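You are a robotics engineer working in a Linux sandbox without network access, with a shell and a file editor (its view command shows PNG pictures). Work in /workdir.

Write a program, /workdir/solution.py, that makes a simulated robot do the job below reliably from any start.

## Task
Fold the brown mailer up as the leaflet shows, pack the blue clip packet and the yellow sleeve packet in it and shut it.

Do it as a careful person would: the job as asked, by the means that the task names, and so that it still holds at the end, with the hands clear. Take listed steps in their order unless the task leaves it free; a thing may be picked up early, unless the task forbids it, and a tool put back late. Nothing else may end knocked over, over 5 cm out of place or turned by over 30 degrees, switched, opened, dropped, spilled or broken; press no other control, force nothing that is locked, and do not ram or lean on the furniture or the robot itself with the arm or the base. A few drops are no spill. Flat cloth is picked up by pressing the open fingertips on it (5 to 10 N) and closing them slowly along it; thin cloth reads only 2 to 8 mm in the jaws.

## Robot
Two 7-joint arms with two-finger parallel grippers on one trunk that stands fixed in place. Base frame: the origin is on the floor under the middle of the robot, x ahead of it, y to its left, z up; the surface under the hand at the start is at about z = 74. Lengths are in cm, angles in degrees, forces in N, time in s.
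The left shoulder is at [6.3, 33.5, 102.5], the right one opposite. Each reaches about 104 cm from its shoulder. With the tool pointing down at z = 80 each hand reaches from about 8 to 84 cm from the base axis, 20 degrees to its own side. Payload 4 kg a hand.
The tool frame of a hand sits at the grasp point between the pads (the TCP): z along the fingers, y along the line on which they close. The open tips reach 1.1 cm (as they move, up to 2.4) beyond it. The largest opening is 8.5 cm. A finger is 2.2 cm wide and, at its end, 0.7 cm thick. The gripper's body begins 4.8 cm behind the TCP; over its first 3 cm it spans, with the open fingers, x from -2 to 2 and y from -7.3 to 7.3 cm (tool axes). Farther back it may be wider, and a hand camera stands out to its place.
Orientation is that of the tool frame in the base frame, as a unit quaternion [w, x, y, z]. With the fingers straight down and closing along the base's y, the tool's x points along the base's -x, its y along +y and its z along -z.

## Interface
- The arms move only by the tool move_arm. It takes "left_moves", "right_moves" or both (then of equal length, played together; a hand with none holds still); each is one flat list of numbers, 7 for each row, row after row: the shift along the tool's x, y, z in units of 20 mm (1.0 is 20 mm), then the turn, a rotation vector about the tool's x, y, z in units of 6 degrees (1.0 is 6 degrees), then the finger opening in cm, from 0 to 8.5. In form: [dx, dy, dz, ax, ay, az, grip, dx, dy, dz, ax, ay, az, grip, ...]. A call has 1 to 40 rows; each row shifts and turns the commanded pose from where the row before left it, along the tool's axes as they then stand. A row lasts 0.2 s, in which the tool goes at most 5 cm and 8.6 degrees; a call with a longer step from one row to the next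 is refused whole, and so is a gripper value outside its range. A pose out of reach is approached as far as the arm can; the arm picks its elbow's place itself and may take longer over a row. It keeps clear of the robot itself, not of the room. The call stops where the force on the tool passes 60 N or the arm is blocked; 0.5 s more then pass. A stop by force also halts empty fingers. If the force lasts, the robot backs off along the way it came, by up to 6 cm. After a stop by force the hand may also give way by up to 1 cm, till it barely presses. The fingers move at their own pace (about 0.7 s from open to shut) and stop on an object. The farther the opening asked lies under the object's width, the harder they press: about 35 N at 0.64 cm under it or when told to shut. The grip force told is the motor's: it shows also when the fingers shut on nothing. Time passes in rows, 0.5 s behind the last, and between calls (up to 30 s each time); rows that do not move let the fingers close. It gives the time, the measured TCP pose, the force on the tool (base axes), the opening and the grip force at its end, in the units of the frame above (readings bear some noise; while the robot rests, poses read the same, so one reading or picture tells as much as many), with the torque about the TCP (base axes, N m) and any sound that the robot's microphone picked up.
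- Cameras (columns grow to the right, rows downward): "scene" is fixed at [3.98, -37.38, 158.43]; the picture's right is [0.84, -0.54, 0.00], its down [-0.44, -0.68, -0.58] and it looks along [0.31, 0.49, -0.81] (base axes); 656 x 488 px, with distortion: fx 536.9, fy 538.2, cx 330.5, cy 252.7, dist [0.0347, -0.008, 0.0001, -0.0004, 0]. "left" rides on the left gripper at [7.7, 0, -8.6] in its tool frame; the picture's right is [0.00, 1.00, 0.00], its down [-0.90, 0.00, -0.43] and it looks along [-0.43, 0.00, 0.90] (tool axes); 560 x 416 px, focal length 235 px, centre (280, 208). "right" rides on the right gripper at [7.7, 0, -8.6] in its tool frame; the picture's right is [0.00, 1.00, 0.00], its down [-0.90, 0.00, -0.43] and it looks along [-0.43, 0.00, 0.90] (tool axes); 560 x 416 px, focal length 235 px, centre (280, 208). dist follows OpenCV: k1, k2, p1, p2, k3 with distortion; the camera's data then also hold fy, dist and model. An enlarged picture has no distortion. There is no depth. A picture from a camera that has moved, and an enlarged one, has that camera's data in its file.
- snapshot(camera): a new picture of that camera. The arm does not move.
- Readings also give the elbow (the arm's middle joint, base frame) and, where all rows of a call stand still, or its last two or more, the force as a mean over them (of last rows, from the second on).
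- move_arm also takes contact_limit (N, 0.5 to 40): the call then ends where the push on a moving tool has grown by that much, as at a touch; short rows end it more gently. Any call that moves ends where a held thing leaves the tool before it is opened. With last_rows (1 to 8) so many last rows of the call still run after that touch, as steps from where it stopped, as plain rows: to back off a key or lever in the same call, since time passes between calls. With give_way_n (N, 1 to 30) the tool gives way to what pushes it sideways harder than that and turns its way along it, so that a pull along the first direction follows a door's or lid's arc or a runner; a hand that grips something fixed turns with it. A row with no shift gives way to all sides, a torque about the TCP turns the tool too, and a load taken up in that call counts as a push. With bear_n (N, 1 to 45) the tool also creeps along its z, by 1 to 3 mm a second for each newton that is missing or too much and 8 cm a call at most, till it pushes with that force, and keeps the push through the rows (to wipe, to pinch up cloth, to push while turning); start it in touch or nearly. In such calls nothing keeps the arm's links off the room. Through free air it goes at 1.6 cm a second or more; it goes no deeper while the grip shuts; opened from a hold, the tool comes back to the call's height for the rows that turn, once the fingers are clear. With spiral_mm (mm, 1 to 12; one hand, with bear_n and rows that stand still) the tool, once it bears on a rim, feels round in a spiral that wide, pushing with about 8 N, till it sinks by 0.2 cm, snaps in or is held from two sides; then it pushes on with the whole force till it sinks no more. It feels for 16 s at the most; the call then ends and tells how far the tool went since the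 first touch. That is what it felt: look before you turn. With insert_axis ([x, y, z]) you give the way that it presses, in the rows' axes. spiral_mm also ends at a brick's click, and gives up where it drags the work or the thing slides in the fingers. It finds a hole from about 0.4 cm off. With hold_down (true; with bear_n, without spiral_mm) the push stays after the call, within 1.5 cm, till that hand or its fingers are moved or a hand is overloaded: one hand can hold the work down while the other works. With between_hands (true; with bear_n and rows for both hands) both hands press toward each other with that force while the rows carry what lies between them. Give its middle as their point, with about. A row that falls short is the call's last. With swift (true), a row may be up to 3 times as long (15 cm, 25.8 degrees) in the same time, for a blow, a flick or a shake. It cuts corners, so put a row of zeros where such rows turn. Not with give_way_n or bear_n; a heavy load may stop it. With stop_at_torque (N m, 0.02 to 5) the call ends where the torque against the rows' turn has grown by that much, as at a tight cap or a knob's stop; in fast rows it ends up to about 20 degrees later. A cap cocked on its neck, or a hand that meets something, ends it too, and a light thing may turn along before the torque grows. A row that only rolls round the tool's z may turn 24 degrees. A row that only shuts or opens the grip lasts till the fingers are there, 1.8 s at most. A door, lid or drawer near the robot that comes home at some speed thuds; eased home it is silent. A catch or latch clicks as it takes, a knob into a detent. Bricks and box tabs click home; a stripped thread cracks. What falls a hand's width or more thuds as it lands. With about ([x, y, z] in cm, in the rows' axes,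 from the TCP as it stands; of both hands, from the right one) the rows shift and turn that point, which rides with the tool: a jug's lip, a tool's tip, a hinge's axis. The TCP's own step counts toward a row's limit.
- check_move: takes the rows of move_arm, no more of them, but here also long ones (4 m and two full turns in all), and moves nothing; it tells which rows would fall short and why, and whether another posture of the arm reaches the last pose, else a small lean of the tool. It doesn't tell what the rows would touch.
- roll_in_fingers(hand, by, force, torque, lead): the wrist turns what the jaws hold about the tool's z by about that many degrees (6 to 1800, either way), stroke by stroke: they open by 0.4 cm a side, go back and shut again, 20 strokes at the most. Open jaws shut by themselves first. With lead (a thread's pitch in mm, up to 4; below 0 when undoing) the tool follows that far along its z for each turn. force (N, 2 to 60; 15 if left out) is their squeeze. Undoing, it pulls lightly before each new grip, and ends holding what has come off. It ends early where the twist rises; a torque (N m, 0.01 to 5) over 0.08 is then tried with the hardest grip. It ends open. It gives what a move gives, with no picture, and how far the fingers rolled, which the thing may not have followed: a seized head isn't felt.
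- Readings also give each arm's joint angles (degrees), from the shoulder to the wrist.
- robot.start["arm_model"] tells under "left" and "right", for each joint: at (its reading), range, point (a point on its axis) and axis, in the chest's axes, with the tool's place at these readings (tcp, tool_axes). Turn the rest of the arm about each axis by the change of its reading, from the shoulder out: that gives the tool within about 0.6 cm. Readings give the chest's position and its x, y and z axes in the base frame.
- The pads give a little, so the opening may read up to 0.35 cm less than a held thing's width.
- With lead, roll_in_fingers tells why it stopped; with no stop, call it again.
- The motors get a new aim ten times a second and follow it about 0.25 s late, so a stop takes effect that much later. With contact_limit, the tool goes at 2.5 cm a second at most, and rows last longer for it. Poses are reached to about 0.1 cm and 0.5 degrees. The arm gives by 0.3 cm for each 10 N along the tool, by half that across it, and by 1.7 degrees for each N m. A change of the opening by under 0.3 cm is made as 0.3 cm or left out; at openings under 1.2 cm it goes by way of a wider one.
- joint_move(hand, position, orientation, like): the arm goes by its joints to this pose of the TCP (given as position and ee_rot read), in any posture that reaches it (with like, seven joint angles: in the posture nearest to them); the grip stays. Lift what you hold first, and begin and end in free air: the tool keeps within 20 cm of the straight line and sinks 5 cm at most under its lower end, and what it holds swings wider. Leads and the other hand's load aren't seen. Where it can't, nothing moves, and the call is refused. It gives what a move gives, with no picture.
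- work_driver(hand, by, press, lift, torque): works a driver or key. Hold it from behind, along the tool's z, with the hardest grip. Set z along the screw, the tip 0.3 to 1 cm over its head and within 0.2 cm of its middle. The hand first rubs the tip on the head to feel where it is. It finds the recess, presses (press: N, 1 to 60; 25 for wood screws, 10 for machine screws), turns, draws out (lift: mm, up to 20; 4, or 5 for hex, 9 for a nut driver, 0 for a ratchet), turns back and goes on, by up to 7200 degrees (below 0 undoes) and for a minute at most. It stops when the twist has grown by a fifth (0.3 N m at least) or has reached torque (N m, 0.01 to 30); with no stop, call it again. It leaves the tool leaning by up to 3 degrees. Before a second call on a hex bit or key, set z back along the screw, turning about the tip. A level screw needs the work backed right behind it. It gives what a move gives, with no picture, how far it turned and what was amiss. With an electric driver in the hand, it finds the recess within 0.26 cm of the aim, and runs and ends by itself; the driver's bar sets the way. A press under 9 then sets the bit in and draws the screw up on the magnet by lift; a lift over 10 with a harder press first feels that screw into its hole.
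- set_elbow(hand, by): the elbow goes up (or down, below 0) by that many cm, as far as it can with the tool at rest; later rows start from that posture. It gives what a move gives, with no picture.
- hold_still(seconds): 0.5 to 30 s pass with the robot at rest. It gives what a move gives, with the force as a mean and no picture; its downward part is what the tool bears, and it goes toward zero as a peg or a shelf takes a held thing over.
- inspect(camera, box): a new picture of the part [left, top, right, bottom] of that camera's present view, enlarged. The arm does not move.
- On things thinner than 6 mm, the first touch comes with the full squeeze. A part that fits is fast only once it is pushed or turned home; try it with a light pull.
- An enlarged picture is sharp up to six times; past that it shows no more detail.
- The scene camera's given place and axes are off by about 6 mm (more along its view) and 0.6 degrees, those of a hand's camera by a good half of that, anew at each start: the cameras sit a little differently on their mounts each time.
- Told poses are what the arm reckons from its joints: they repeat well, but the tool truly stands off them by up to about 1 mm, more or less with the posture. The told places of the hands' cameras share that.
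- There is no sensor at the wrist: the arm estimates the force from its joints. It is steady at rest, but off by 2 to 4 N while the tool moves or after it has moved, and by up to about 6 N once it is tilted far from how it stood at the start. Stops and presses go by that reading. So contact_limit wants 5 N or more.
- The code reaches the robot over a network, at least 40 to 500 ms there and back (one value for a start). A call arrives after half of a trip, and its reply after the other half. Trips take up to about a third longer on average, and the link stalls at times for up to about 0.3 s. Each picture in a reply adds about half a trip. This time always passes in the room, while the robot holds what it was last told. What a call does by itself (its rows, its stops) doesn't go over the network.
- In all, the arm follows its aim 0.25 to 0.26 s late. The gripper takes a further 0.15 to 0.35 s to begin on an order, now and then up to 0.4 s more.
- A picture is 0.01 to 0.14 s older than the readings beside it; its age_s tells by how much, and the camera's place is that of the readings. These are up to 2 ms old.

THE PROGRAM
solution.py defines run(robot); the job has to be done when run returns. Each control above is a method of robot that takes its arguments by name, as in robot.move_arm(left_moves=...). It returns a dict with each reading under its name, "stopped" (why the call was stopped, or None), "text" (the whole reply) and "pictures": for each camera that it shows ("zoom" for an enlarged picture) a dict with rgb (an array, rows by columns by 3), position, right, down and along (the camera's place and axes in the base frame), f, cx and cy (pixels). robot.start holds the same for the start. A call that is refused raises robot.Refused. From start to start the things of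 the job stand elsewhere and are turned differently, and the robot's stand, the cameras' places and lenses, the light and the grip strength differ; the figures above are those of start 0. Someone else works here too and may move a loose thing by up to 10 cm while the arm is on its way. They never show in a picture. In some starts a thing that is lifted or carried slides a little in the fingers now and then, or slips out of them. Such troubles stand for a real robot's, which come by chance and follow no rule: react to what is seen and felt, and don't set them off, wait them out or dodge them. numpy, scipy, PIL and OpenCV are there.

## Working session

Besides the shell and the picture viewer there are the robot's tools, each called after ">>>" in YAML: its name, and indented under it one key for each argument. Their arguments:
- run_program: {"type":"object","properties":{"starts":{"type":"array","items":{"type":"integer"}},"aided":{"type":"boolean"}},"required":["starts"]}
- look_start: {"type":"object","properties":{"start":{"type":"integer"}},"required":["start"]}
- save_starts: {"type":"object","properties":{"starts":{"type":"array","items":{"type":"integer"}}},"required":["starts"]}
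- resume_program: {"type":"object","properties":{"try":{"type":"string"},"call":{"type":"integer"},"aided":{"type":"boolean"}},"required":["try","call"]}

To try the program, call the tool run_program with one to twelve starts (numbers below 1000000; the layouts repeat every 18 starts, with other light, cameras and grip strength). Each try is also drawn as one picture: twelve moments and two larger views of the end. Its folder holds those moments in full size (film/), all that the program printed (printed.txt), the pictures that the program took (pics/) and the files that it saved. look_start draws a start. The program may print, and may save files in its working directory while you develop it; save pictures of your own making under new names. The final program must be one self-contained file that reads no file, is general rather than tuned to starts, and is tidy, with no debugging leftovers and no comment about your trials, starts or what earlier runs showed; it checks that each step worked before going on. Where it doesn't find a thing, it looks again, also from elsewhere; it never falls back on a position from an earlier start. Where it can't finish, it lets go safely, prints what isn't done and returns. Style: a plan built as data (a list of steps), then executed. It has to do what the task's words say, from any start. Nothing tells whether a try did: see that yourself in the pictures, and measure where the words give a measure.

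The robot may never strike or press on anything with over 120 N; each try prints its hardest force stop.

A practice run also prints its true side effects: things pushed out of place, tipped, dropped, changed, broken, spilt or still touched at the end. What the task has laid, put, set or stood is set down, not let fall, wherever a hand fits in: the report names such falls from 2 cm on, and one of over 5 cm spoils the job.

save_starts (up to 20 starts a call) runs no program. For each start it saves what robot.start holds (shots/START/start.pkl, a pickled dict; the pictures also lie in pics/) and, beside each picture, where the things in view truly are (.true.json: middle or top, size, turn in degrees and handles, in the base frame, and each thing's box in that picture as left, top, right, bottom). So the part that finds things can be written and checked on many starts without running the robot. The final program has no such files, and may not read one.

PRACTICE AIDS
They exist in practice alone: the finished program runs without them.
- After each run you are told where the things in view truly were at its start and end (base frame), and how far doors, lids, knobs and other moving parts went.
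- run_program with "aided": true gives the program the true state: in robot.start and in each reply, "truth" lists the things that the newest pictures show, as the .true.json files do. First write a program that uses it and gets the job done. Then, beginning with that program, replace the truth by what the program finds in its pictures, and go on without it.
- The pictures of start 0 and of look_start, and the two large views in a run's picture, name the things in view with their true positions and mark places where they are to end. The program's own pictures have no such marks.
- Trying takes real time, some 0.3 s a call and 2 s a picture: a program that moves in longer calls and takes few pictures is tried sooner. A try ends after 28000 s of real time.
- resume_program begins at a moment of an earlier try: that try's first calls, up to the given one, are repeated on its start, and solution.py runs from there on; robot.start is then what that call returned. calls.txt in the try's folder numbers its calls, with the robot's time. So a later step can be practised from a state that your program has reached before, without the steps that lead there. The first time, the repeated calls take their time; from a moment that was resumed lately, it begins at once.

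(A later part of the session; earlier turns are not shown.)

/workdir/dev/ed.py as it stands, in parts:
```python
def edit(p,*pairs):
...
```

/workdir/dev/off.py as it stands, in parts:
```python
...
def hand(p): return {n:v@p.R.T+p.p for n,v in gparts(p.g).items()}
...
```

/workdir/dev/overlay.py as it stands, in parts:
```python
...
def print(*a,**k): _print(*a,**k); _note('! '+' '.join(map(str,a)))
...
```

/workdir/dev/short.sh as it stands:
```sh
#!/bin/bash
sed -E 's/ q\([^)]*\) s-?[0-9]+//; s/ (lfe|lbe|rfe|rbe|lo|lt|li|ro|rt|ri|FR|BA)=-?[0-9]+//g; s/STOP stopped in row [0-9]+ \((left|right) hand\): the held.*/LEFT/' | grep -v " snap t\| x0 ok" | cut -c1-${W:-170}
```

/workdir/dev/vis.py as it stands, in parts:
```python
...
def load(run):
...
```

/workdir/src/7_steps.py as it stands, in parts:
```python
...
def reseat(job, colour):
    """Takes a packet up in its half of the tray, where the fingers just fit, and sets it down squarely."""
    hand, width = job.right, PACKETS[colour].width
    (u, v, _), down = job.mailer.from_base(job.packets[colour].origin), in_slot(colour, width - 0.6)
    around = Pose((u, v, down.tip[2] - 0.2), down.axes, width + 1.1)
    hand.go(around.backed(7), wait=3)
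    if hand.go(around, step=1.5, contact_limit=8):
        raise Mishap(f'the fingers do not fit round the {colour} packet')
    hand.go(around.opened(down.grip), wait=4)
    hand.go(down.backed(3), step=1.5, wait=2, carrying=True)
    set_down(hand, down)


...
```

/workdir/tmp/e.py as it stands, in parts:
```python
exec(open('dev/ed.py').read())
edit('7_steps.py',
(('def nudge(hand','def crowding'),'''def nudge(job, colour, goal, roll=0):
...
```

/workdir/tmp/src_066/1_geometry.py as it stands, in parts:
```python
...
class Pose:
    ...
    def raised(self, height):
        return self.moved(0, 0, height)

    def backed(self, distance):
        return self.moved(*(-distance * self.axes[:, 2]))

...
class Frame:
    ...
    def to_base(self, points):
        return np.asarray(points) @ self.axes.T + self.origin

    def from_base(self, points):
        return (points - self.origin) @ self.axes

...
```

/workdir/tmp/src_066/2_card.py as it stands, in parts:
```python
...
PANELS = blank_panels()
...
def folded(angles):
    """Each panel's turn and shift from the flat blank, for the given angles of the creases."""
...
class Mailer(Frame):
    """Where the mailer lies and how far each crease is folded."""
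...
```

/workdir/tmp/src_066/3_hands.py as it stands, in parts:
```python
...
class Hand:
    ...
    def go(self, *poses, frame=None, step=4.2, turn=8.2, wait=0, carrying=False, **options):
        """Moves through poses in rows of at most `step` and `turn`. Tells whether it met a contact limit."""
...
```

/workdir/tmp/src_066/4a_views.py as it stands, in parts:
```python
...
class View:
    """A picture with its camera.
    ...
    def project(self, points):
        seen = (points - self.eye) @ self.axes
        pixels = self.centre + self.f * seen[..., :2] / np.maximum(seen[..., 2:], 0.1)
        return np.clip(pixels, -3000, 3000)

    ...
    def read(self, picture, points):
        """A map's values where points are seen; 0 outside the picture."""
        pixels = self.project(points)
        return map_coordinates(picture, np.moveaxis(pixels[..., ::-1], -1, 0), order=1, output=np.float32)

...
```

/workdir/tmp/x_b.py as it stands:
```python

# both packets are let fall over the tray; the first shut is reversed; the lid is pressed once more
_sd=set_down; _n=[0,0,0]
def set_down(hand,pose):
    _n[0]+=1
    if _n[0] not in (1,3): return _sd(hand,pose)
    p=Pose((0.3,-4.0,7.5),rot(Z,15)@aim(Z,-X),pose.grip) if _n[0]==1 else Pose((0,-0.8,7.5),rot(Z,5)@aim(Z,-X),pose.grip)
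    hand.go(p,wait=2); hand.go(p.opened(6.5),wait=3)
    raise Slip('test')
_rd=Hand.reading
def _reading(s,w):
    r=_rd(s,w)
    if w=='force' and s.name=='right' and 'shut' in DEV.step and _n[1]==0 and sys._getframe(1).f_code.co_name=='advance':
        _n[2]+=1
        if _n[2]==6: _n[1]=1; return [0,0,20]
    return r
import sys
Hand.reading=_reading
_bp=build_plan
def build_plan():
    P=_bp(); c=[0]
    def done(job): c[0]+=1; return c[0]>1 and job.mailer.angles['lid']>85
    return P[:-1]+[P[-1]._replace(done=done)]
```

```bash
cd /workdir; cat runs/068*/log.txt | dev/short.sh | awk '/try 2 pack the yellow/,0' | sed 's/ M([^ ]*//; s/LI=-40//; s/FL=53//; s/lw=99//; s/rw=100//' | grep -v ' l[0-9]* (' | cut -c1-150 | head -120
```

```text
# try 2 pack the yellow packet at (42.2,20.4,6.0)   lw=101 
~ tray yellow u[-4.46  4.13] v[-4.61  0.78]
356 move t732 r9 (-0.12,-0.02,8.30) F(1,-1,-1) w8.5/0    b(0.1,2.9,1.1)y0t0 y(-0.1,-1.9,2.0)y4t24
~ yellow (42.8,18.4,11.0,74.3) true [42.3, 18.5, 76.0] 10.0 t24
358 move t735 r8 (2.24,-17.29,26.81) F(3,-2,-1) w8.5/0     b(0.1,2.9,1.1)y0t0 y(-0.1,-1.9,2.0)y4t24
~ @360 check True 0.1s d(0.0,0.1,-0.1) q1.00 err(-0.09,0.10,-0.47) 
~ @363 check True 0.1s d(-0.0,0.0,-0.0) q1.00 err(-0.10,0.09,-0.45) 
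364 move t746 Hl(9.16,5.86)36 r5 (-0.95,-0.02,16.30) F(0,-1,-0) w2.0/0     b(0.1,2.8,1.1)y0t0 y(-0.1,-2.0,2.0)y4t24
365 move t747 Hl(9.16,5.86)36 r3 (0.40,-2.10,7.92) F(-1,-1,1) w1.2/0    b(0.1,2.8,1.1)y0t0 y(-0.1,-2.0,2.0)y4t24
366 move t750 Hl(9.17,5.87)36 r3 (0.44,-1.98,3.54) F(-1,-1,2) w1.2/0    b(0.1,2.8,1.1)y0t0 y(-0.1,-2.0,2.0)y3t22 STOP stopped in row 3 (rig
367 move t752 Hl(9.17,5.88)36 r8 (0.34,-1.89,3.58) F(-2,-0,8) w1.2/0    b(0.1,2.8,1.1)y0t0 y(-0.1,-2.0,2.0)y3t22
368 move t754 Hl(9.17,5.88)36 r4 (0.13,-4.32,2.66) F(-1,-1,1) w1.2/0    b(0.1,2.8,1.1)y0t0 y(0.0,-2.2,1.1)y2t0
369 move t755 Hl(9.17,5.89)36 r2 (0.13,-4.34,8.66) F(-0,-1,-0) w1.2/0    b(0.1,2.8,1.1)y0t0 y(0.0,-2.2,1.1)y2t0
370 move t757 Hl(9.17,5.88)36 r7 (2.26,-17.26,26.88) F(2,-3,-2) w8.5/0     b(0.1,2.8,1.1)y0t0 y(0.0,-2.2,1.1)y2t0
375 move t767 r8 (-0.04,0.11,8.31) F(-1,-1,-0) w8.5/0    b(0.1,2.8,1.1)y0t0 y(0.0,-2.2,1.1)y2t0
~ yellow (42.6,18.4,7.5,74.3) true [42.4, 18.3, 75.1] 8.0 t0
377 move t770 r8 (2.31,-17.27,26.78) F(3,-3,-2) w8.5/0     b(0.1,2.8,1.1)y0t0 y(0.0,-2.2,1.1)y2t0
~ @379 check True 0.1s d(0.0,0.0,-0.2) q1.00 err(-0.06,0.14,-0.54) 
~ @382 check True 0.1s d(-0.1,-0.0,0.2) q0.99 err(-0.13,0.09,-0.45) 
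383 move t779 Hl(9.12,5.86)34 r5 (-1.03,-0.04,16.30) F(0,-1,1) w2.0/0     b(0.1,2.8,1.1)y0t0 y(0.0,-2.2,1.1)y2t0
384 move t781 Hl(9.11,5.86)34 r3 (0.25,-2.17,7.93) F(-1,-0,2) w1.2/0    b(0.1,2.8,1.1)y0t0 y(0.0,-2.2,1.1)y2t0
385 move t784 Hl(9.09,5.87)34 r3 (0.24,-2.20,2.35) F(1,-0,-0) w1.2/0   b(0.1,2.8,1.1)y0t0 y(0.0,-2.2,1.1)y2t0
386 move t787 Hl(9.13,5.88)35 r8 (0.23,-1.98,2.11) F(0,0,8) w1.2/0   b(0.1,2.8,1.1)y0t0 y(0.0,-2.2,1.1)y2t0
387 move t788 Hl(9.13,5.88)35 r4 (0.22,-3.92,2.15) F(1,1,6) w1.2/0   b(0.1,2.8,1.1)y0t0 y(-0.0,-3.9,1.1)y1t0
388 move t789 Hl(9.13,5.88)35 r2 (0.15,-4.19,7.65) F(-1,-1,-0) w1.2/0    b(0.1,2.8,1.1)y0t0 y(-0.0,-3.9,1.1)y1t0
389 move t792 Hl(9.11,5.88)35 r7 (2.28,-17.40,26.37) F(3,-3,-2) w8.5/0     b(0.1,2.8,1.1)y0t0 y(-0.0,-3.9,1.1)y1t0
394 move t801 r8 (-0.03,0.06,8.28) F(0,-2,0) w8.5/0    b(0.1,2.8,1.1)y0t0 y(-0.0,-3.9,1.1)y1t0
~ yellow (43.0,16.7,3.5,74.3) true [42.5, 16.6, 75.1] 7.0 t0
396 move t803 r5 (0.50,-2.50,7.75) F(-0,-0,1) w5.7/0    b(0.1,2.8,1.1)y0t0 y(-0.0,-3.9,1.1)y1t0
397 move t806 r5 (0.44,-3.50,2.09) F(-1,-1,1) w5.7/0   b(0.1,3.0,1.1)y0t0 y(-0.0,-3.9,1.1)y1t0 STOP stopped in row 5 (right hand): the force on 
! Could not pack the yellow packet this time: the fingers do not fit round the yellow packet
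399 move t809 r3 (0.51,-3.51,2.45) F(-1,-1,0) w7.2/0   b(0.0,3.4,1.1)y1t0 y(-0.0,-3.9,1.1)y1t0
400 move t812 r10 (0.46,-1.61,22.01) F(0,-0,-1) w7.2/0     b(0.1,3.3,1.1)y1t0 y(-0.0,-4.0,1.1)y1t0
401 move t815 r8 (2.35,-17.29,26.82) F(2,-3,-1) w8.5/0     b(0.1,3.3,1.1)y1t0 y(-0.0,-4.0,1.1)y1t0
~ @403 track True 1.9s d(0.0,-0.2,-0.3) q1.00 err(-0.12,0.02,-0.24) 
~ tray blue u[-4.14  4.11] v[0.53 5.97]
# try 3 pack the yellow packet at (42.2,20.3,5.6) LI=-39  lw=101 
~ tray yellow u[-4.1   3.87] v[-6.11 -0.6 ]
404 move t820 r8 (-0.04,0.07,8.38) F(1,-1,-0) w8.5/0    b(0.1,3.5,1.1)y1t0 y(-0.1,-3.8,1.1)y1t0
~ yellow (42.9,16.6,3.0,74.3) true [42.5, 16.5, 75.1] 7.0 t0
406 move t822 r5 (0.33,-2.34,7.79) F(-0,-0,1) w5.7/0    b(0.1,3.5,1.1)y1t0 y(-0.1,-3.8,1.1)y1t0
407 move t826 r5 (0.31,-3.65,0.98) F(-1,-1,0) w5.7/0   b(0.1,3.5,1.1)y1t0 y(-0.1,-3.8,1.1)y1t0
408 move t828 r5 (0.36,-3.59,1.01) F(-1,-1,-1) w4.8/38   b(0.1,3.7,1.1)y0t0 y(0.1,-3.5,1.2)y0t0
409 move t830 r5 (0.11,-2.77,4.17) F(-1,-1,0) w4.8/38   b(0.1,3.7,1.1)y0t0 y(-0.2,-2.7,4.4)y0t0
410 move t831 r2 (0.15,-3.18,2.10) F(-1,1,0) w4.8/38   b(0.1,3.7,1.1)y0t0 y(-0.2,-3.1,2.3)y0t0
411 move t833 r5 (0.08,-3.28,0.93) F(-1,0,2) w4.8/38   b(0.1,3.7,1.1)y0t0 y(-0.2,-3.2,1.1)y0t0 STOP stopped in row 5 (right hand): the force on t
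412 move t835 r4 (0.11,-3.31,0.88) F(-1,-1,5) w5.6/0   b(0.1,3.7,1.1)y0t0 y(-0.2,-3.2,1.1)y0t0
413 move t836 r3 (0.12,-1.63,9.68) F(0,-1,0) w5.6/0     b(0.1,3.7,1.1)y0t0 y(-0.2,-3.2,1.1)y0t0
414 move t839 r8 (2.35,-17.35,26.77) F(2,-4,-2) w8.5/0     b(0.1,3.7,1.1)y0t0 y(-0.2,-3.2,1.1)y0t0
~ @416 track True 1.9s d(0.0,0.2,-0.1) q0.99 err(-0.09,0.01,-0.24) 
~ tray blue u[-4.2  4.1] v[0.49 5.97]
# try 4 pack the yellow packet at (42.2,20.5,5.5)   lw=101 
~ tray yellow u[-4.34  3.5 ] v[-5.82 -0.27]
417 move t844 r9 (-0.08,-0.14,8.34) F(1,-0,-0) w8.5/0    b(0.0,3.6,1.1)y1t0 y(-0.2,-3.4,1.1)y1t0
~ yellow (42.7,17.1,5.9,74.3) true [42.3, 17.1, 75.1] 6.0 t0
419 move t847 r8 (2.30,-17.32,26.89) F(2,-4,-2) w8.5/0     b(0.0,3.6,1.1)y1t0 y(-0.2,-3.4,1.1)y1t0
~ @421 check True 0.1s d(0.0,0.1,-0.2) q1.00 err(-0.07,0.08,-0.47) 
~ @424 check True 0.1s d(0.0,0.0,0.0) q0.99 err(-0.06,0.07,-0.43) 
425 move t858 Hl(9.12,5.88)35 r5 (-1.11,-0.03,16.40) F(0,-1,1) w2.0/0     b(0.0,3.5,1.1)y1t0 y(-0.2,-3.4,1.1)y1t0
426 move t859 Hl(9.11,5.88)35 r3 (0.03,-3.50,7.93) F(-0,0,0) w1.2/0    b(0.0,3.5,1.1)y1t0 y(-0.2,-3.4,1.1)y1t0
427 move t862 Hl(9.11,5.88)35 r3 (-0.01,-3.42,2.34) F(-0,-0,0) w1.2/0   b(0.0,3.5,1.1)y1t0 y(-0.2,-3.4,1.1)y1t0
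428 move t864 Hl(9.12,5.88)34 r8 (-0.04,-3.26,2.11) F(-1,0,8) w1.2/0   b(0.0,3.5,1.1)y1t0 y(-0.2,-3.4,1.1)y1t0
429 move t866 Hl(9.13,5.88)35 r2 (0.11,-4.00,2.15) F(0,0,7) w1.2/0   b(0.0,3.5,1.1)y1t0 y(-0.1,-4.0,1.1)y1t0
430 move t867 Hl(9.12,5.88)35 r2 (-0.04,-4.17,7.60) F(-1,-1,-0) w1.2/0    b(0.0,3.5,1.1)y1t0 y(-0.1,-4.0,1.1)y1t0
431 move t869 Hl(9.07,5.89)34 r7 (2.18,-17.36,26.39) F(2,-3,-2) w8.5/0     b(0.0,3.5,1.1)y1t0 y(-0.1,-4.0,1.1)y1t0
437 move t880 r8 (0.01,0.15,8.32) F(-0,-2,0) w8.5/0    b(0.0,3.5,1.1)y1t0 y(-0.1,-4.0,1.1)y1t0
~ yellow (43.0,16.5,2.6,74.3) true [42.5, 16.5, 75.1] 6.0 t0
439 move t882 r5 (0.38,-2.63,7.80) F(-1,-0,1) w5.7/0     b(0.0,3.5,1.1)y1t0 y(-0.1,-4.0,1.1)y1t0
440 move t886 r5 (0.37,-3.94,0.98) F(-0,1,3) w5.8/0    b(0.0,3.5,1.1)y1t0 y(-0.1,-4.0,1.1)y1t0
441 move t888 r5 (0.40,-3.87,1.02) F(0,0,1) w4.8/38    b(0.0,3.5,1.1)y1t0 y(-0.2,-3.8,1.1)y1t0
442 move t890 r5 (0.11,-2.78,4.19) F(-0,0,-0) w4.8/38    b(0.0,3.5,1.1)y1t0 y(-0.5,-2.7,4.3)y1t0
443 move t892 r2 (0.17,-3.16,2.06) F(-0,-1,0) w4.8/38    b(0.0,3.5,1.1)y1t0 y(-0.4,-3.1,2.2)y1t0
444 move t894 r5 (0.15,-3.30,0.99) F(-0,-1,2) w4.8/38    b(0.0,3.5,1.1)y1t0 y(-0.3,-3.2,1.1)y1t0 STOP stopped in row 5 (right hand): the f
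445 move t895 r4 (0.15,-3.27,0.95) F(-0,-1,1) w5.6/0    b(0.0,3.8,1.1)y1t0 y(-0.3,-3.2,1.1)y1t0
446 move t896 r3 (0.19,-1.61,9.77) F(0,-1,1) w5.6/0     b(0.0,3.8,1.1)y1t0 y(-0.3,-3.2,1.1)y1t0
447 move t899 r8 (2.34,-17.26,26.83) F(2,-3,-1) w8.5/0     b(0.0,3.8,1.1)y1t0 y(-0.3,-3.2,1.1)y1t0
~ @449 track True 1.9s d(0.0,-0.0,-0.1) q1.00 err(-0.08,0.04,-0.13) 
~ tray blue u[-4.19  4.08] v[0.8  6.34]
# try 5 pack the yellow packet at (42.2,20.5,5.2)   lw=100 
~ tray yellow u[-4.4   3.45] v[-5.77  0.01]
450 move t904 r8 (-0.07,-0.04,8.29) F(2,-1,-0) w8.5/0    b(-0.0,3.8,1.1)y1t0 y(-0.3,-3.2,1.1)y1t0
~ yellow (42.7,17.3,3.0,74.3) true [42.2, 17.3, 75.1] 6.0 t0
452 move t907 r8 (2.27,-17.32,26.75) F(3,-3,-1) w8.5/0     b(-0.0,3.8,1.1)y1t0 y(-0.3,-3.2,1.1)y1t0
~ @454 check True 0.1s d(-0.0,0.0,-0.2) q1.00 err(-0.07,0.08,-0.33) 
~ @457 check True 0.1s d(-0.0,0.0,0.0) q0.99 err(-0.07,0.08,-0.30) 
458 move t916 Hl(9.22,5.87)37 r5 (-1.03,0.00,16.57) F(2,-2,1) w2.0/0     b(-0.0,3.8,1.2)y1t0 y(-0.3,-3.2,1.2)y1t0
459 move t917 Hl(9.22,5.87)36 r3 (-0.01,-3.19,8.02) F(0,-1,0) w1.2/0    b(-0.0,3.8,1.2)y1t0 y(-0.3,-3.2,1.2)y1t0
460 move t920 Hl(9.22,5.87)36 r3 (0.01,-3.19,2.40) F(0,-1,0) w1.2/0    b(-0.0,3.8,1.2)y1t0 y(-0.3,-3.2,1.2)y1t0
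461 move t923 Hl(9.19,5.87)36 r8 (-0.01,-3.01,2.11) F(-1,-1,8) w1.2/0    b(-0.0,3.8,1.1)y1t0 y(-0.3,-3.2,1.1)y1t0
462 move t924 Hl(9.19,5.87)36 r2 (-0.02,-3.82,2.17) F(-1,2,8) w1.2/0    b(-0.0,3.8,1.1)y1t0 y(-0.4,-3.8,1.1)y2t0
463 move t925 Hl(9.21,5.87)36 r2 (-0.00,-4.09,7.66) F(-0,-1,0) w1.2/0    b(-0.0,3.8,1.2)y1t0 y(-0.4,-3.8,1.2)y2t0
464 move t927 Hl(9.21,5.87)35 r7 (2.35,-17.47,26.36) F(1,-3,0) w8.5/0     b(-0.0,3.8,1.2)y1t0 y(-0.4,-3.8,1.2)y1t0
469 move t937 r8 (0.01,0.09,8.40) F(2,-2,1) w8.5/0    b(-0.0,3.8,1.1)y1t0 y(-0.4,-3.8,1.1)y1t0
~ yellow (42.9,16.9,2.5,74.3) true [42.2, 16.7, 75.1] 6.0 t0
471 move t939 r5 (0.34,-2.34,7.84) F(0,-1,0) w5.7/0     b(-0.0,3.8,1.1)y1t0 y(-0.4,-3.8,1.1)y1t0
472 move t943 r5 (0.35,-3.72,0.94) F(-0,-2,2) w5.7/0   b(-0.0,3.8,1.1)y1t0 y(-0.4,-3.8,1.1)y1t0
473 move t945 r5 (0.29,-3.61,1.05) F(1,-2,1) w4.8/38   b(-0.0,3.8,1.1)y1t0 y(-0.4,-3.6,1.1)y1t0
474 move t947 r5 (0.06,-2.84,4.23) F(1,-1,-1) w4.8/38   b(-0.0,3.8,1.1)y1t0 y(-0.7,-2.8,4.3)y1t0
475 move t948 r2 (0.09,-3.22,2.18) F(1,-2,0) w4.8/38   b(-0.0,3.8,1.1)y1t0 y(-0.6,-3.2,2.3)y1t0
476 move t950 r5 (0.08,-3.30,1.05) F(0,-1,2) w4.8/38   b(-0.0,3.8,1.1)y1t0 y(-0.6,-3.3,1.1)y1t0 STOP stopped in row 5 (right hand): the force on
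477 move t952 r4 (0.07,-3.30,0.93) F(0,-1,1) w5.6/0   b(-0.0,3.8,1.1)y1t0 y(-0.6,-3.3,1.1)y1t0
478 move t953 r3 (0.02,-1.59,9.76) F(-0,-1,1) w5.6/0     b(-0.0,3.8,1.1)y1t0 y(-0.6,-3.3,1.1)y1t0
479 move t956 r8 (2.31,-17.30,26.81) F(2,-3,-2) w8.5/0     b(-0.0,3.8,1.1)y1t0 y(-0.6,-3.3,1.1)y1t0
~ @481 track True 1.8s d(0.0,-0.0,0.0) q0.99 err(-0.09,0.05,-0.30) 
= 14 pack the yellow packet @336 x5 FAILED t956 (42.3,20.5,5.0)   lw=100 
482 move t959 r2 (2.28,-17.26,26.82) F(2,-3,-2) w8.5/0     b(-0.0,3.8,1.1)y1t0 y(-0.6,-3.3,1.1)y1t0
! Not done: pack the yellow packet
```

```bash
cd /workdir && python3 - <<'EOF'
exec(open('dev/ed.py').read())
edit('7_steps.py',
("""    if hand.go(around, step=1.5, contact_limit=8):
""","""    if hand.go(around.raised(1.6), around, step=1.5, contact_limit=8):
"""),
("""    hand.go(down.backed(3), step=1.5, wait=2, carrying=True)
""","""    hand.go(down.backed(7.5), step=1.5, wait=2, carrying=True)
"""),
("Takes a packet up in its half of the tray, where the fingers just fit, and sets it down squarely.","Lifts a packet out of its half of the tray, where the fingers just fit, and sets it in again squarely."),
)
EOF
sed -n 1,9p tmp/x_b.py > tmp/x_c.py; cat tmp/x_c.py | tail -3; ./build.py from=63/64:13 exp=tmp/x_c.py until=15
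```

```text
    p=Pose((0.3,-4.0,7.5),rot(Z,15)@aim(Z,-X),pose.grip) if _n[0]==1 else Pose((0,-0.8,7.5),rot(Z,5)@aim(Z,-X),pose.grip)
    hand.go(p,wait=2); hand.go(p.opened(6.5),wait=3)
    raise Slip('test')
resume 063_start64 call 280
```

>>> resume_program:
  try: "063_start64"
  call: 280
  aided: true

```text
start 64: the program ran to its end; ended at 790 s after 109 calls; force stops 0; side effects: sleeve packet was dropped, not set down; yellow sleeve packet was let fall 6 cm into its place; picture: runs/069_start64/film.png
truly, at the start (base frame, cm): brown mailer middle [39.0, 18.7, 74.1], turned -91.0 degrees; blue clip packet middle [45.9, -17.6, 76.2], turned -109.0 degrees; brown mailer inside top [39.4, 18.6, 74.3], turned -91.0 degrees; yellow sleeve packet middle [37.4, -14.7, 76.2], turned -109.0 degrees; brown mailer left lid wing middle [55.2, 28.3, 74.1], turned to 0.0 degrees (shut 90.0, open 0.0); brown mailer left back ear middle [47.1, 29.3, 74.1], turned to 0.0 degrees (shut 90.0, open 0.0); spares work board middle [40.7, -15.8, 74.7], turned -109.0 degrees; brown mailer left wall top middle [39.2, 33.7, 74.1], turned to -0.0 degrees (shut 90.0, open 0.0); brown mailer left inner wall middle [39.3, 36.9, 74.1], turned to -0.0 degrees (shut 90.0, open 0.0); brown mailer left outer wall middle [39.2, 30.5, 74.1], turned to -0.0 degrees (shut 90.0, open 0.0); brown mailer lid middle [55.1, 18.4, 74.1], turned to -0.0 degrees (shut 90.0, open 0.0); brown mailer back wall middle [47.2, 18.5, 74.1], turned to -0.0 degrees (shut 90.0, open 0.0); brown mailer tuck flap middle [62.6, 18.3, 74.1], turned to -0.0 degrees (shut 90.0, open 0.0); brown mailer right inner wall middle [38.8, 0.4, 74.1], turned to -0.0 degrees (shut 90.0, open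 0.0); brown mailer left front ear middle [31.2, 29.5, 74.1], turned to -0.0 degrees (shut 90.0, open 0.0); brown mailer right wall top middle [38.8, 3.6, 74.1], turned to -0.0 degrees (shut 90.0, open 0.0)
truly, at the end (base frame, cm): brown mailer middle [42.4, 19.2, 74.1], turned -84.0 degrees; blue clip packet middle [42.0, 23.2, 75.1], turned 6.0 degrees; brown mailer inside top [42.8, 19.2, 74.3], turned -84.0 degrees; yellow sleeve packet middle [42.7, 15.5, 75.1], turned 5.0 degrees; brown mailer right lid wing middle [49.8, 12.5, 85.3], turned to 99.9 degrees (shut 90.0, open 0.0); brown mailer left lid wing middle [48.3, 27.2, 85.3], turned to 99.1 degrees (shut 90.0, open 0.0); brown mailer left wall top middle [41.5, 27.6, 80.0], turned to 94.0 degrees (shut 90.0, open 0.0); brown mailer tuck flap middle [53.2, 20.2, 90.3], turned to 52.9 degrees (shut 90.0, open 0.0); brown mailer right wall top middle [43.2, 10.7, 80.0], turned to 92.0 degrees (shut 90.0, open 0.0); brown mailer left outer wall middle [41.5, 28.0, 77.1], turned to 89.6 degrees (shut 90.0, open 0.0); brown mailer left front ear middle [38.6, 27.3, 77.0], turned to 90.0 degrees (shut 90.0, open 0.0); brown mailer left inner wall middle [41.6, 27.3, 77.1], turned to 85.3 degrees (shut 90.0, open 0.0); brown mailer lid middle [50.7, 20.0, 83.9], turned to -39.6 degrees (shut 90.0, open 0.0); brown mailer right outer wall middle [43.2, 10.4, 77.1], turned to 89.5 degrees (shut 90.0, open 0.0); brown mailer right back ear middle [46.1, 11.0, 77.0], turned to 89.4 degrees (shut 90.0, open 0.0); brown mailer right inner wall middle [43.2, 11.1, 77.2], turned to 87.3 degrees (shut 90.0, open 0.0)
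truly, parts that move: brown mailer left lid wing turns from 90 (shut) to 0 (open) degrees: 0 at the start, 0 to 99.2 on the way, 99.1 at the end; brown mailer left back ear turns from 90 (shut) to 0 (open) degrees: 0 at the start, 0 to 0 on the way, 0 at the end; brown mailer left wall top turns from 90 (shut) to 0 (open) degrees: -0 at the start, -0 to 94.2 on the way, 94 at the end; brown mailer left inner wall turns from 90 (shut) to 0 (open) degrees: -0 at the start, -0 to 85.5 on the way, 85.3 at the end; brown mailer left outer wall turns from 90 (shut) to 0 (open) degrees: -0 at the start, -0 to 90.4 on the way, 89.6 at the end; brown mailer lid turns from 90 (shut) to 0 (open) degrees: -0 at the start, -39.8 to -0 on the way, -39.6 at the end; brown mailer back wall turns from 90 (shut) to 0 (open) degrees: -0 at the start, -0 to 90.1 on the way, 90.1 at the end; brown mailer tuck flap turns from 90 (shut) to 0 (open) degrees: -0 at the start, -0 to 53 on the way, 52.9 at the end
Could not pack the blue packet this time: test
Could not pack the blue packet this time: the left hand stopped: it fell short
Could not pack the yellow packet this time: test
Could not pack the yellow packet this time: the fingers do not fit round the yellow packet
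The mailer is folded, packed and shut.
```

```bash
cd /workdir; grep -n "fell short" -B7 -A7 runs/069*/log.txt | sed 's/ FR=.*b(/ b(/' | cut -c1-190;  grep -n "do not fit" -B6 -A1 runs/069*/log.txt | sed 's/ FR=.*b(/ b(/' | cut -c1-190
```

```text
45-310 move t650 Hl(9.13,3.17)-0 r1 (0.27,-4.36,8.09) F(-1,-1,3) w1.2/0 q(52,84,124) s36 M(0.1,-0.9)y-0 b(0.1,-5.0,1.1)y15t0 y(-8.4,-34.5,2.2)y65t0
46-311 move t653 Hl(9.13,3.17)-0 r3 (0.32,-4.47,2.39) F(-0,-2,0) w1.2/0 q(55,78,122) s35 M(0.1,-0.9)y-0 b(0.1,-5.0,1.1)y15t0 y(-8.4,-34.5,2.2)y65t0
47-312 move t656 Hl(9.13,3.18)-0 r8 (0.28,-4.20,2.09) F(-1,-1,8) w1.2/0 q(55,77,122) s36 M(0.1,-0.9)y-0 b(0.1,-5.0,1.1)y15t0 y(-8.4,-34.5,2.2)y65t0
48-313 move t658 Hl(9.13,3.20)-1 r8 (0.34,0.19,1.86) F(1,-1,8) w1.3/1 q(37,86,114) s36 M(0.1,-0.9)y-0 b(0.1,-1.0,1.1)y10t0 y(-8.4,-34.5,2.2)y65t0
49-314 move t659 Hl(9.11,3.67)12 r2 (0.04,-0.30,6.38) F(2,-1,-11) w1.2/0 q(32,94,116) s35 M(0.1,-0.9)y-0 b(0.0,-1.1,1.1)y10t0 y(-8.4,-34.5,2.2)y65t0
50-315 move t662 Hl(9.11,3.19)-1 r8 (2.26,-17.27,26.38) F(3,-3,0) w8.5/0 q(96,42,137) s46 M(0.1,-0.9)y-0 b(0.0,-1.1,1.1)y10t0 y(-8.4,-34.5,2.2)y65t0
51-316 move t663 l2 (0.12,9.16,5.43) F(1,-0,0) w6.8/0 q(123,27,-89) s16 M(0.1,-0.9)y-0 b(0.0,-1.1,1.1)y10t0 y(-8.4,-34.5,2.2)y65t0
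52:! Could not pack the blue packet this time: the left hand stopped: it fell short
53-317 move t664 Hl(9.14,5.39)0 r2 (2.23,-17.27,26.83) F(3,-3,-0) w8.5/0 q(95,43,137) s47 M(0.1,-0.9)y-0 b(0.0,-1.1,1.1)y10t0 y(-8.4,-34.5,2.2)y65t0
54-318 move t666 l3 (0.10,9.29,5.90) F(1,-0,0) w8.4/0 q(123,27,-89) s16 M(0.1,-0.9)y-0 b(0.0,-1.1,1.1)y10t0 y(-8.4,-34.5,2.2)y65t0
55-319 move t668 l9 (0.00,12.09,22.02) F(1,-0,-1) w8.4/0 q(110,59,-83) s10 M(0.1,-0.9)y-0 b(0.0,-1.1,1.1)y10t0 y(-8.4,-34.5,2.2)y65t0
56-320 move t672 l13 (-2.15,16.32,25.54) F(0,-1,-0) w8.4/0 q(114,65,35) s19 M(0.1,-0.9)y-0 b(0.0,-1.1,1.1)y10t0 y(-8.4,-34.5,2.2)y65t0
57-321 join t674 l0 (-2.16,16.37,25.52) F(0,-1,-0) w8.4/0 q(113,58,7) s45
58-322 snap t674
59-323 snap t674
145-379 move t772 l13 (-2.18,16.30,25.56) F(-0,-1,-1) w8.5/0 q(114,59,20) s33 M(0.1,-0.1)y0 LI=-40 FL=53 lfe=90 lw=99 lo=90 lt=94 li=85 rbe=89 rw=100 ro=90 rt=92 ri=87 b(0.2,2.8,1.1)y0t0 y(0
146-380 move t775 r8 (0.01,0.10,8.47) F(0,-2,2) w8.5/0 q(55,73,113) s33 M(0.1,-0.1)y0 b(0.2,2.8,1.1)y0t0 y(0.1,-3.8,1.1)y-1t0
147-381 snap t775
148-~ yellow (42.9,15.7,4.8,74.3) true [42.7, 15.8, 75.1] 5.0 t0
149-382 move t777 r5 (0.38,-2.47,7.90) F(-1,-0,0) w5.7/0 q(44,88,115) s31 M(0.1,-0.1)y0 b(0.2,2.8,1.1)y0t0 y(0.1,-3.8,1.1)y-1t0
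150-383 move t781 r6 (0.44,-3.88,1.85) F(-1,-1,1) w5.7/0 q(51,79,113) s30 M(0.1,-0.1)y0 b(0.2,2.9,1.1)y1t0 y(0.1,-3.8,1.1)y-1t0 STOP stopped in row 6 (right hand): the force on the tool chan
151:! Could not pack the yellow packet this time: the fingers do not fit round the yellow packet
152-384 move t783 r3 (0.27,-3.78,2.24) F(-1,-1,1) w7.3/0 q(51,79,113) s30 M(0.2,-0.4)y0 b(0.2,3.6,1.1)y0t0 y(0.1,-4.1,1.1)y-1t0
```

```bash
cd /workdir && sed -n 33,45p runs/069*/log.txt | sed 's/ FR=.*b(/ b(/' | cut -c1-190; echo; for r in runs/06[3-9]*; do grep -hE " l3 \(.{4,6},(8\.[5-9]|9\.).{1,3},[2-6]\." $r/log.txt | grep -E "w(6\.[5-9]|7\.)" | sed -E 's/.* l3 \(([^)]*)\) F\(([^)]*)\).* M\(([^)]*)\).*/[\1 F\2 M\3]/' | tr '\n' ' '; echo; done | cut -c1-260
```

```text
301 snap t634
~ blue (42.9,16.1,19.8,74.3) true [42.8, 16.2, 75.1] 21.0 t0
302 move t637 r8 (2.34,-17.28,26.69) F(2,-3,-1) w8.3/0 q(95,43,139) s46 M(0.2,0.0)y-0 b(0.2,-4.2,1.1)y15t0 y(-8.5,-34.4,2.2)y65t0
303 move t641 l15 (-0.11,9.09,7.67) F(1,-0,1) w7.0/0 q(122,30,-90) s17 M(0.2,0.0)y-0 b(0.2,-4.2,1.1)y15t0 y(-8.5,-34.4,2.2)y65t0
304 snap t641
~ @304 check True 0.1s d(0.0,0.1,-0.2) q0.99 err(-0.11,0.14,-0.31) 
305 move t642 l1 (0.09,9.17,6.45) F(0,-0,0) w7.0/0 q(123,28,-90) s17 M(0.1,-0.1)y0 b(0.2,-4.3,1.1)y15t0 y(-8.4,-34.5,2.2)y65t0
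306 move t644 l3 (0.12,9.11,5.88) F(-4,0,32) w7.1/12 q(123,27,-89) s17 M(0.1,-0.1)y0 b(0.2,-4.3,1.1)y15t0 y(-8.4,-34.5,2.2)y65t0
307 snap t644
~ @307 check True 0.1s d(-0.0,0.0,0.0) q0.99 err(-0.11,0.14,-0.29) 
308 move t648 Hl(9.37,5.38)28 r5 (-0.98,0.06,16.34) F(1,-2,-0) w2.0/0 q(47,86,114) s38 M(0.1,-0.1)y-0 b(0.2,-4.3,1.1)y15t0 y(-8.4,-34.5,2.2)y65t0
309 move t649 Hl(9.16,3.25)-0 r3 (-0.04,-3.24,10.01) F(1,-1,2) w1.2/0 q(51,84,122) s37 M(0.1,-0.8)y-0 b(0.1,-5.0,1.1)y15t0 y(-8.4,-34.5,2.2)y65t0 STOP stopped in row 3 (left hand): the held 
310 move t650 Hl(9.13,3.17)-0 r1 (0.27,-4.36,8.09) F(-1,-1,3) w1.2/0 q(52,84,124) s36 M(0.1,-0.9)y-0 b(0.1,-5.0,1.1)y15t0 y(-8.4,-34.5,2.2)y65t0

[-0.04,9.54,5.74 F-2,-0,25 M0.1,-0.0] [-0.04,9.53,5.75 F-1,-1,27 M0.1,-0.0] [0.01,9.63,5.65 F-2,0,24 M0.1,-0.0] 
[0.10,9.57,5.79 F-3,1,25 M0.1,-0.1] [0.09,9.58,5.82 F-3,2,26 M0.1,-0.2] [0.11,9.48,5.84 F-2,-0,26 M0.0,-0.2] 
[0.03,9.52,5.82 F-3,2,29 M0.1,-0.1] [0.15,9.57,5.82 F-3,2,27 M0.2,-0.2] [-0.00,9.47,5.80 F-5,1,29 M0.1,-0.2] 
[0.05,9.46,5.80 F-3,1,29 M0.1,-0.1] [0.08,9.49,5.79 F-2,1,30 M0.1,-0.0] [0.03,9.54,5.77 F-3,1,33 M0.1,-0.0] [0.11,9.45,5.75 F-3,1,25 M0.0,-0.1] [0.10,9.46,5.76 F-3,2,25 M0.1,-0.1] [0.07,9.44,5.78 F-3,2,22 M0.2,-0.0] [0.12,9.43,5.77 F-5,1,21 M0.1,-0.0] [0.05,9.
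[0.13,9.39,5.84 F-5,-2,30 M-0.0,-0.0] [0.05,9.41,5.86 F-6,2,32 M-0.0,-0.0] [0.12,9.53,5.83 F-6,-0,27 M-0.1,-0.1] 
[0.13,9.50,5.85 F-4,0,28 M0.1,-0.2] [0.07,9.54,5.86 F-3,1,28 M0.0,-0.2] [0.05,9.52,5.82 F-4,1,29 M0.1,-0.2] 
[0.06,9.59,5.89 F-1,2,28 M0.2,0.1] [0.06,9.60,5.94 F-3,2,30 M0.2,0.1] [0.01,9.55,5.88 F-2,2,28 M0.2,0.1] 
[0.08,9.56,5.88 F-1,3,30 M0.2,0.1] [0.09,9.58,5.89 F-1,2,30 M0.2,0.0] [-0.01,9.47,5.94 F-2,1,29 M0.1,0.1] 
[0.21,9.53,5.89 F-4,2,28 M0.2,0.0] [0.12,9.49,5.87 F-4,2,27 M0.0,0.0] [0.18,9.49,5.86 F-4,1,27 M0.1,0.0] 
[0.15,9.55,5.86 F-4,1,28 M0.1,-0.0] [0.18,9.57,5.85 F-2,0,29 M0.1,-0.1] [0.14,9.46,5.84 F-6,0,29 M0.1,-0.1] [0.14,9.47,5.86 F-3,-1,30 M0.1,-0.1] [0.04,9.49,5.83 F-5,-0,31 M0.1,-0.1] [0.12,9.42,5.85 F-4,-1,28 M0.1,-0.1] 
[0.05,9.13,5.89 F-2,-0,29 M0.1,-0.0] [0.13,9.09,5.91 F-2,1,31 M0.0,-0.1] [0.09,9.14,5.89 F-2,0,32 M0.1,-0.1] 

[0.09,9.20,5.90 F-3,-0,29 M0.2,-0.1] [0.09,9.13,5.94 F-1,-2,32 M0.1,-0.0] [0.09,9.12,5.83 F-4,2,31 M0.1,-0.0] [0.07,9.20,5.90 F-2,-0,27 M0.0,-0.1] [0.11,9.17,5.89 F-0,0,23 M0.0,-0.1] [0.08,9.15,5.90 F-1,-1,30 M0.1,-0.1] 
[-0.03,9.10,5.89 F-4,1,33 M0.1,-0.1] [0.08,9.10,5.90 F-3,1,29 M0.1,-0.1] [0.06,9.14,5.89 F-2,1,30 M0.1,-0.1] [0.11,9.24,5.76 F-2,1,21 M0.1,-0.1] [0.09,9.14,5.92 F-3,-1,31 M0.1,-0.1] 
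[0.04,9.17,5.91 F-4,0,32 M0.1,-0.1] [0.12,9.20,5.89 F-3,1,31 M0.1,-0.1] [0.08,9.15,5.88 F-2,-0,30 M0.1,-0.1] [0.09,9.15,5.90 F-2,-0,31 M0.1,-0.0] [0.11,9.19,5.87 F-2,-1,29 M0.1,-0.0] 
[0.12,9.11,5.88 F-4,0,32 M0.1,-0.1] [0.05,9.13,5.89 F-3,0,29 M0.1,-0.1] 
```

```bash
cd /workdir && grep -E "^30[6-9] move" runs/069*/log.txt | cut -c1-330; grep -E "^30[8-9] move" runs/068*/log.txt | cut -c1-230; ls runs/069*/ | head -30; grep -n "Hl(9\.[5-9]\|Hl(9\.[0-9]*,[0-4]" runs/063_start64/log.txt | sed -n 1,14p | cut -c1-200
```

```text
306 move t644 l3 (0.12,9.11,5.88) F(-4,0,32) w7.1/12 q(123,27,-89) s17 M(0.1,-0.1)y0 FR=90 BA=90 LI=-40 FL=53 lfe=90 lw=99 lo=90 lt=94 li=85 rw=100 rt=92 ri=87 b(0.2,-4.3,1.1)y15t0 y(-8.4,-34.5,2.2)y65t0
308 move t648 Hl(9.37,5.38)28 r5 (-0.98,0.06,16.34) F(1,-2,-0) w2.0/0 q(47,86,114) s38 M(0.1,-0.1)y-0 FR=90 BA=90 LI=-40 FL=53 lw=99 lo=90 lt=94 li=85 rw=100 ro=90 rt=92 ri=87 b(0.2,-4.3,1.1)y15t0 y(-8.4,-34.5,2.2)y65t0
309 move t649 Hl(9.16,3.25)-0 r3 (-0.04,-3.24,10.01) F(1,-1,2) w1.2/0 q(51,84,122) s37 M(0.1,-0.8)y-0 FR=90 BA=90 LI=-40 lw=99 lo=90 lt=94 li=86 rbe=89 rw=100 ro=90 rt=92 ri=87 b(0.1,-5.0,1.1)y15t0 y(-8.4,-34.5,2.2)y65t0 STOP stopped in row 3 (left hand): the held thing left the tool; the commanded pose is now the measured one
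308 move t646 Hl(9.19,5.90)36 r5 (-0.96,-0.01,16.42) F(1,-2,-1) w2.0/0 q(46,86,114) s38 M(0.1,-0.1)y-0 FR=90 BA=90 LI=-40 FL=53 lfe=90 lw=99 lo=90 lt=94 li=85 rw=100 rt=92 ri=87 b(0.3,-4.2,1.2)y15t0 y(-8.5,-34.5,2.2)y65t0
309 move t648 Hl(9.18,5.90)36 r3 (0.38,-4.19,8.00) F(0,-1,2) w1.2/0 q(51,84,124) s36 M(0.1,-0.1)y-0 BA=90 LI=-40 lfe=90 lw=99 lo=90 lt=94 li=85 rbe=89 rw=100 ro=90 rt=92 ri=87 b(0.3,-4.2,1.2)y15t0 y(-8.5,-34.5,2.2)y65t0
calls.txt
film
film.png
log.txt
pics
printed.txt
shot_282.png
shot_287.png
shot_289.png
shot_290.png
shot_298.png
shot_299.png
shot_301.png
shot_304.png
shot_307.png
shot_322.png
shot_323.png
shot_325.png
shot_327.png
shot_332.png
shot_333.png
shot_340.png
shot_341.png
shot_343.png
shot_348.png
shot_350.png
shot_351.png
shot_359.png
shot_360.png
shot_362.png
```

```bash
cd /workdir && grep -E " r[0-9]+ \(.*STOP stopped in row [0-9]+ \(left hand\)| l[0-9]+ \(.*STOP stopped in row [0-9]+ \(right hand\)" runs/05[5-9]*/log.txt runs/06*/log.txt | sed -E 's/ q\(.*STOP/ STOP/' | cut -c1-190; grep -nE "Hl\(" runs/063_start64/log.txt | awk -F'Hl\\(' '{split($2,a,"[,)]"); if (a[1]>8.5 && a[2]<5.6) print}' | head -4 | cut -c1-150; grep -B3 -m1 -E "Hl\(9\.[0-9]+,[234]\." runs/063_start64/log.txt | cut -c1-150
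```

```text
runs/059_start27/log.txt:125 move t280 l8 (-6.12,6.73,3.14) F(-2,1,1) w0.0/32 STOP stopped in row 7 (right hand): the force on the tool passed its limit at 60 N (the readings are from after 
runs/059_start29/log.txt:116 move t297 l8 (-5.98,6.84,3.13) F(-2,-4,2) w0.0/29 STOP stopped in row 7 (right hand): the force on the tool passed its limit at 60 N (the readings are from after
runs/059_start34/log.txt:302 move t641 r13 (-1.22,-9.44,21.91) F(1,-0,-2) w8.5/0 STOP stopped in row 7 (left hand): the held thing left the tool; the commanded pose is now the measured one
runs/061_start60/log.txt:381 move t751 r6 (-3.62,-0.69,13.22) F(1,2,-1) w7.4/1 STOP stopped in row 3 (left hand): the held thing left the tool; the commanded pose is now the measured one
runs/062_start60/log.txt:343 move t688 r6 (-2.99,-0.74,14.42) F(2,1,1) w6.1/0 STOP stopped in row 3 (left hand): the held thing left the tool; the commanded pose is now the measured one
runs/063_start54/log.txt:350 move t768 r1 (-2.83,-0.56,7.43) F(-1,-1,1) w6.0/0 STOP stopped in row 1 (left hand): the held thing left the tool; the commanded pose is now the measured one
runs/063_start64/log.txt:322 move t679 r18 (15.31,-0.42,17.80) F(2,-2,0) w4.6/0 STOP stopped in row 18 (left hand): the held thing left the tool; the commanded pose is now the measured one
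runs/069_start64/log.txt:309 move t649 Hl(9.16,3.25)-0 r3 (-0.04,-3.24,10.01) F(1,-1,2) w1.2/0 STOP stopped in row 3 (left hand): the held thing left the tool; the commanded pose is now the 
```

```bash
cd /workdir && for p in 059_start34:302 061_start60:381 062_start60:343 063_start54:350 063_start64:322; do d=${p%:*}; n=${p#*:}; echo "== $p"; grep -E "^($((n-1))|$n|$((n+1))) |^(3[0-9][0-9]) move.* l2 " runs/$d/log.txt | awk -v n=$n '$1>=n-1 && $1<n+14' | head -4 | sed -E 's/ q\([^)]*\) s[0-9-]*//; s/ FR=.*//' | cut -c1-120; done
```

```text
== 059_start34:302
301 move t639 r3 (-5.47,-0.34,16.10) F(2,0,-1) w8.5/0 M(0.2,-0.0)y0
302 move t641 r13 (-1.22,-9.44,21.91) F(1,-0,-2) w8.5/0 M(0.1,-0.5)y0
303 move t644 r7 (2.18,-17.27,26.87) F(-1,-0,-2) w8.5/0 M(0.1,-0.5)y0
304 move t645 l2 (-0.05,9.52,5.33) F(1,-2,-1) w7.0/0 M(0.1,-0.5)y0
== 061_start60:381
380 move t750 r4 (-1.06,-0.34,9.57) F(7,1,14) w7.7/9
381 move t751 r6 (-3.62,-0.69,13.22) F(1,2,-1) w7.4/1 STOP stopped in row 3 (left hand): the held thing left the tool; t
382 move t753 r5 (-4.77,-0.94,21.97) F(2,1,-1) w7.4/0
== 062_start60:343
342 move t686 r4 (-0.72,-0.43,10.59) F(9,1,14) w6.4/8 M(0.1,-0.0)y0
343 move t688 r6 (-2.99,-0.74,14.42) F(2,1,1) w6.1/0 M(-2.7,-1.1)y-23
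344 move t689 r5 (-3.70,-0.95,21.98) F(2,1,-1) w6.1/0 M(-3.1,-1.5)y-20
== 063_start54:350
349 move t766 r2 (-2.17,-0.49,7.64) F(-4,2,3) w4.6/1 M(0.3,-0.1)y0
350 move t768 r1 (-2.83,-0.56,7.43) F(-1,-1,1) w6.0/0 M(0.2,-0.3)y0
351 move t769 r1 (-2.93,-0.45,7.46) F(-1,-0,0) w6.0/0 M(0.2,-0.3)y0
359 move t793 l2 (0.11,9.57,5.36) F(1,-1,-0) w7.1/0 M(0.0,-0.3)y0
== 063_start64:322
321 snap t674
322 move t679 r18 (15.31,-0.42,17.80) F(2,-2,0) w4.6/0 M(0.1,-0.5)y0
323 move t680 r1 (15.33,-0.50,17.83) F(2,-2,0) w4.6/0 M(0.1,-0.5)y0
```

```bash
cd /workdir && python3 - <<'EOF'
import cv2,numpy as np
a=cv2.imread('runs/069_start64/shot_307.png'); print(a.shape)
cv2.imwrite('tmp/m.png',cv2.resize(a[20:330,90:470],None,fx=2.6,fy=2.6,interpolation=cv2.INTER_CUBIC))
EOF
```

```text
(416, 560, 3)
```

View /workdir/tmp/m.png

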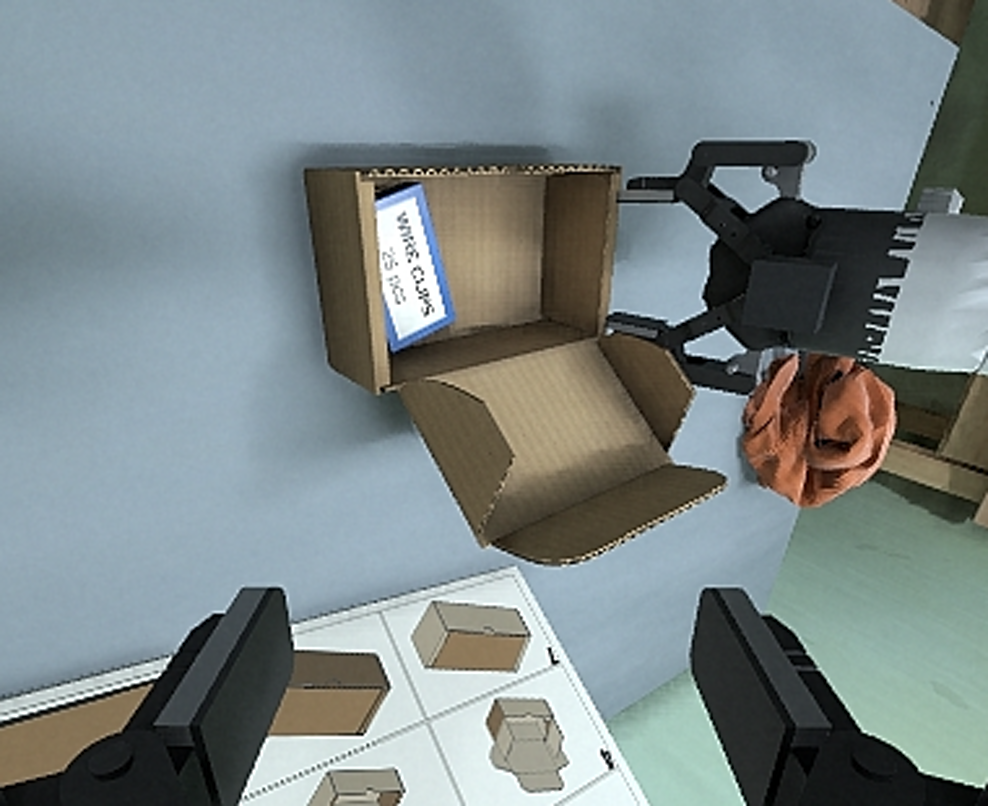

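```bash
cd /workdir && sed -n 1,50p src/4a_views.py | grep -n "def \|class " ; cat > tmp/proj.py <<'EOF'
import pickle,glob,cv2,sys
exec(''.join(open(f).read() for f in sorted(glob.glob('/workdir/src/*.py'))))
d=sys.argv[1]; n=int(sys.argv[2])
S=[s for s in pickle.load(open(d+'/shots.pkl','rb')) if s['n']==n][0]
st=pickle.load(open(sorted(glob.glob(d+'/state_*.pkl'))[-1],'rb'))
img=cv2.imread(f'{d}/shot_{n:03d}.png'); pic=dict(S['pic'],rgb=img[...,::-1])
v=View(pic,S['cam'],st['eyes']['mounts'][S['cam']],[])
tip,axes,grip=S['hands']['left']; m=Mailer(*S['belief'])
K=9; c=v.project(tip[None])[0]; x0,y0=int(c[0])-45,int(c[1])-45
big=cv2.resize(img[y0:y0+90,x0:x0+100],None,fx=K,fy=K,interpolation=cv2.INTER_CUBIC)
def P(p): q=(v.project(np.array(p))-[x0,y0]+.5)*K; return q.astype(np.int32)
for s in (1,-1):
    for z in (0,-3.7):
        cv2.polylines(big,[P([tip+axes@[x,s*(grip/2+y),z] for x,y in((-1.1,0),(1.1,0),(1.1,.7),(-1.1,.7))])],True,(0,0,255),1)
F=folded(m.angles); R,t=F['left top']
pts=[m.to_base(R@[u,w,0]+t) for u,w in PANELS['left top'].outline]; print(np.round(m.from_base(np.array(pts)),2), m.from_base(tip))
cv2.polylines(big,[P(pts)],True,(0,255,0),1)
cv2.imwrite('tmp/m.png',big)
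EOF
python3 tmp/proj.py runs/069_start64 307
```

```text
10:def arm_spheres(hand):
21:class View:
27:    def __init__(self, picture, camera, mount=np.zeros(6), hidden=()):
[[ 4.87  8.78  6.19]
 [ 4.87  8.11  6.21]
 [-4.87  8.11  6.21]
 [-4.87  8.78  6.19]] [0.11838262 9.10936168 5.87985944]
```

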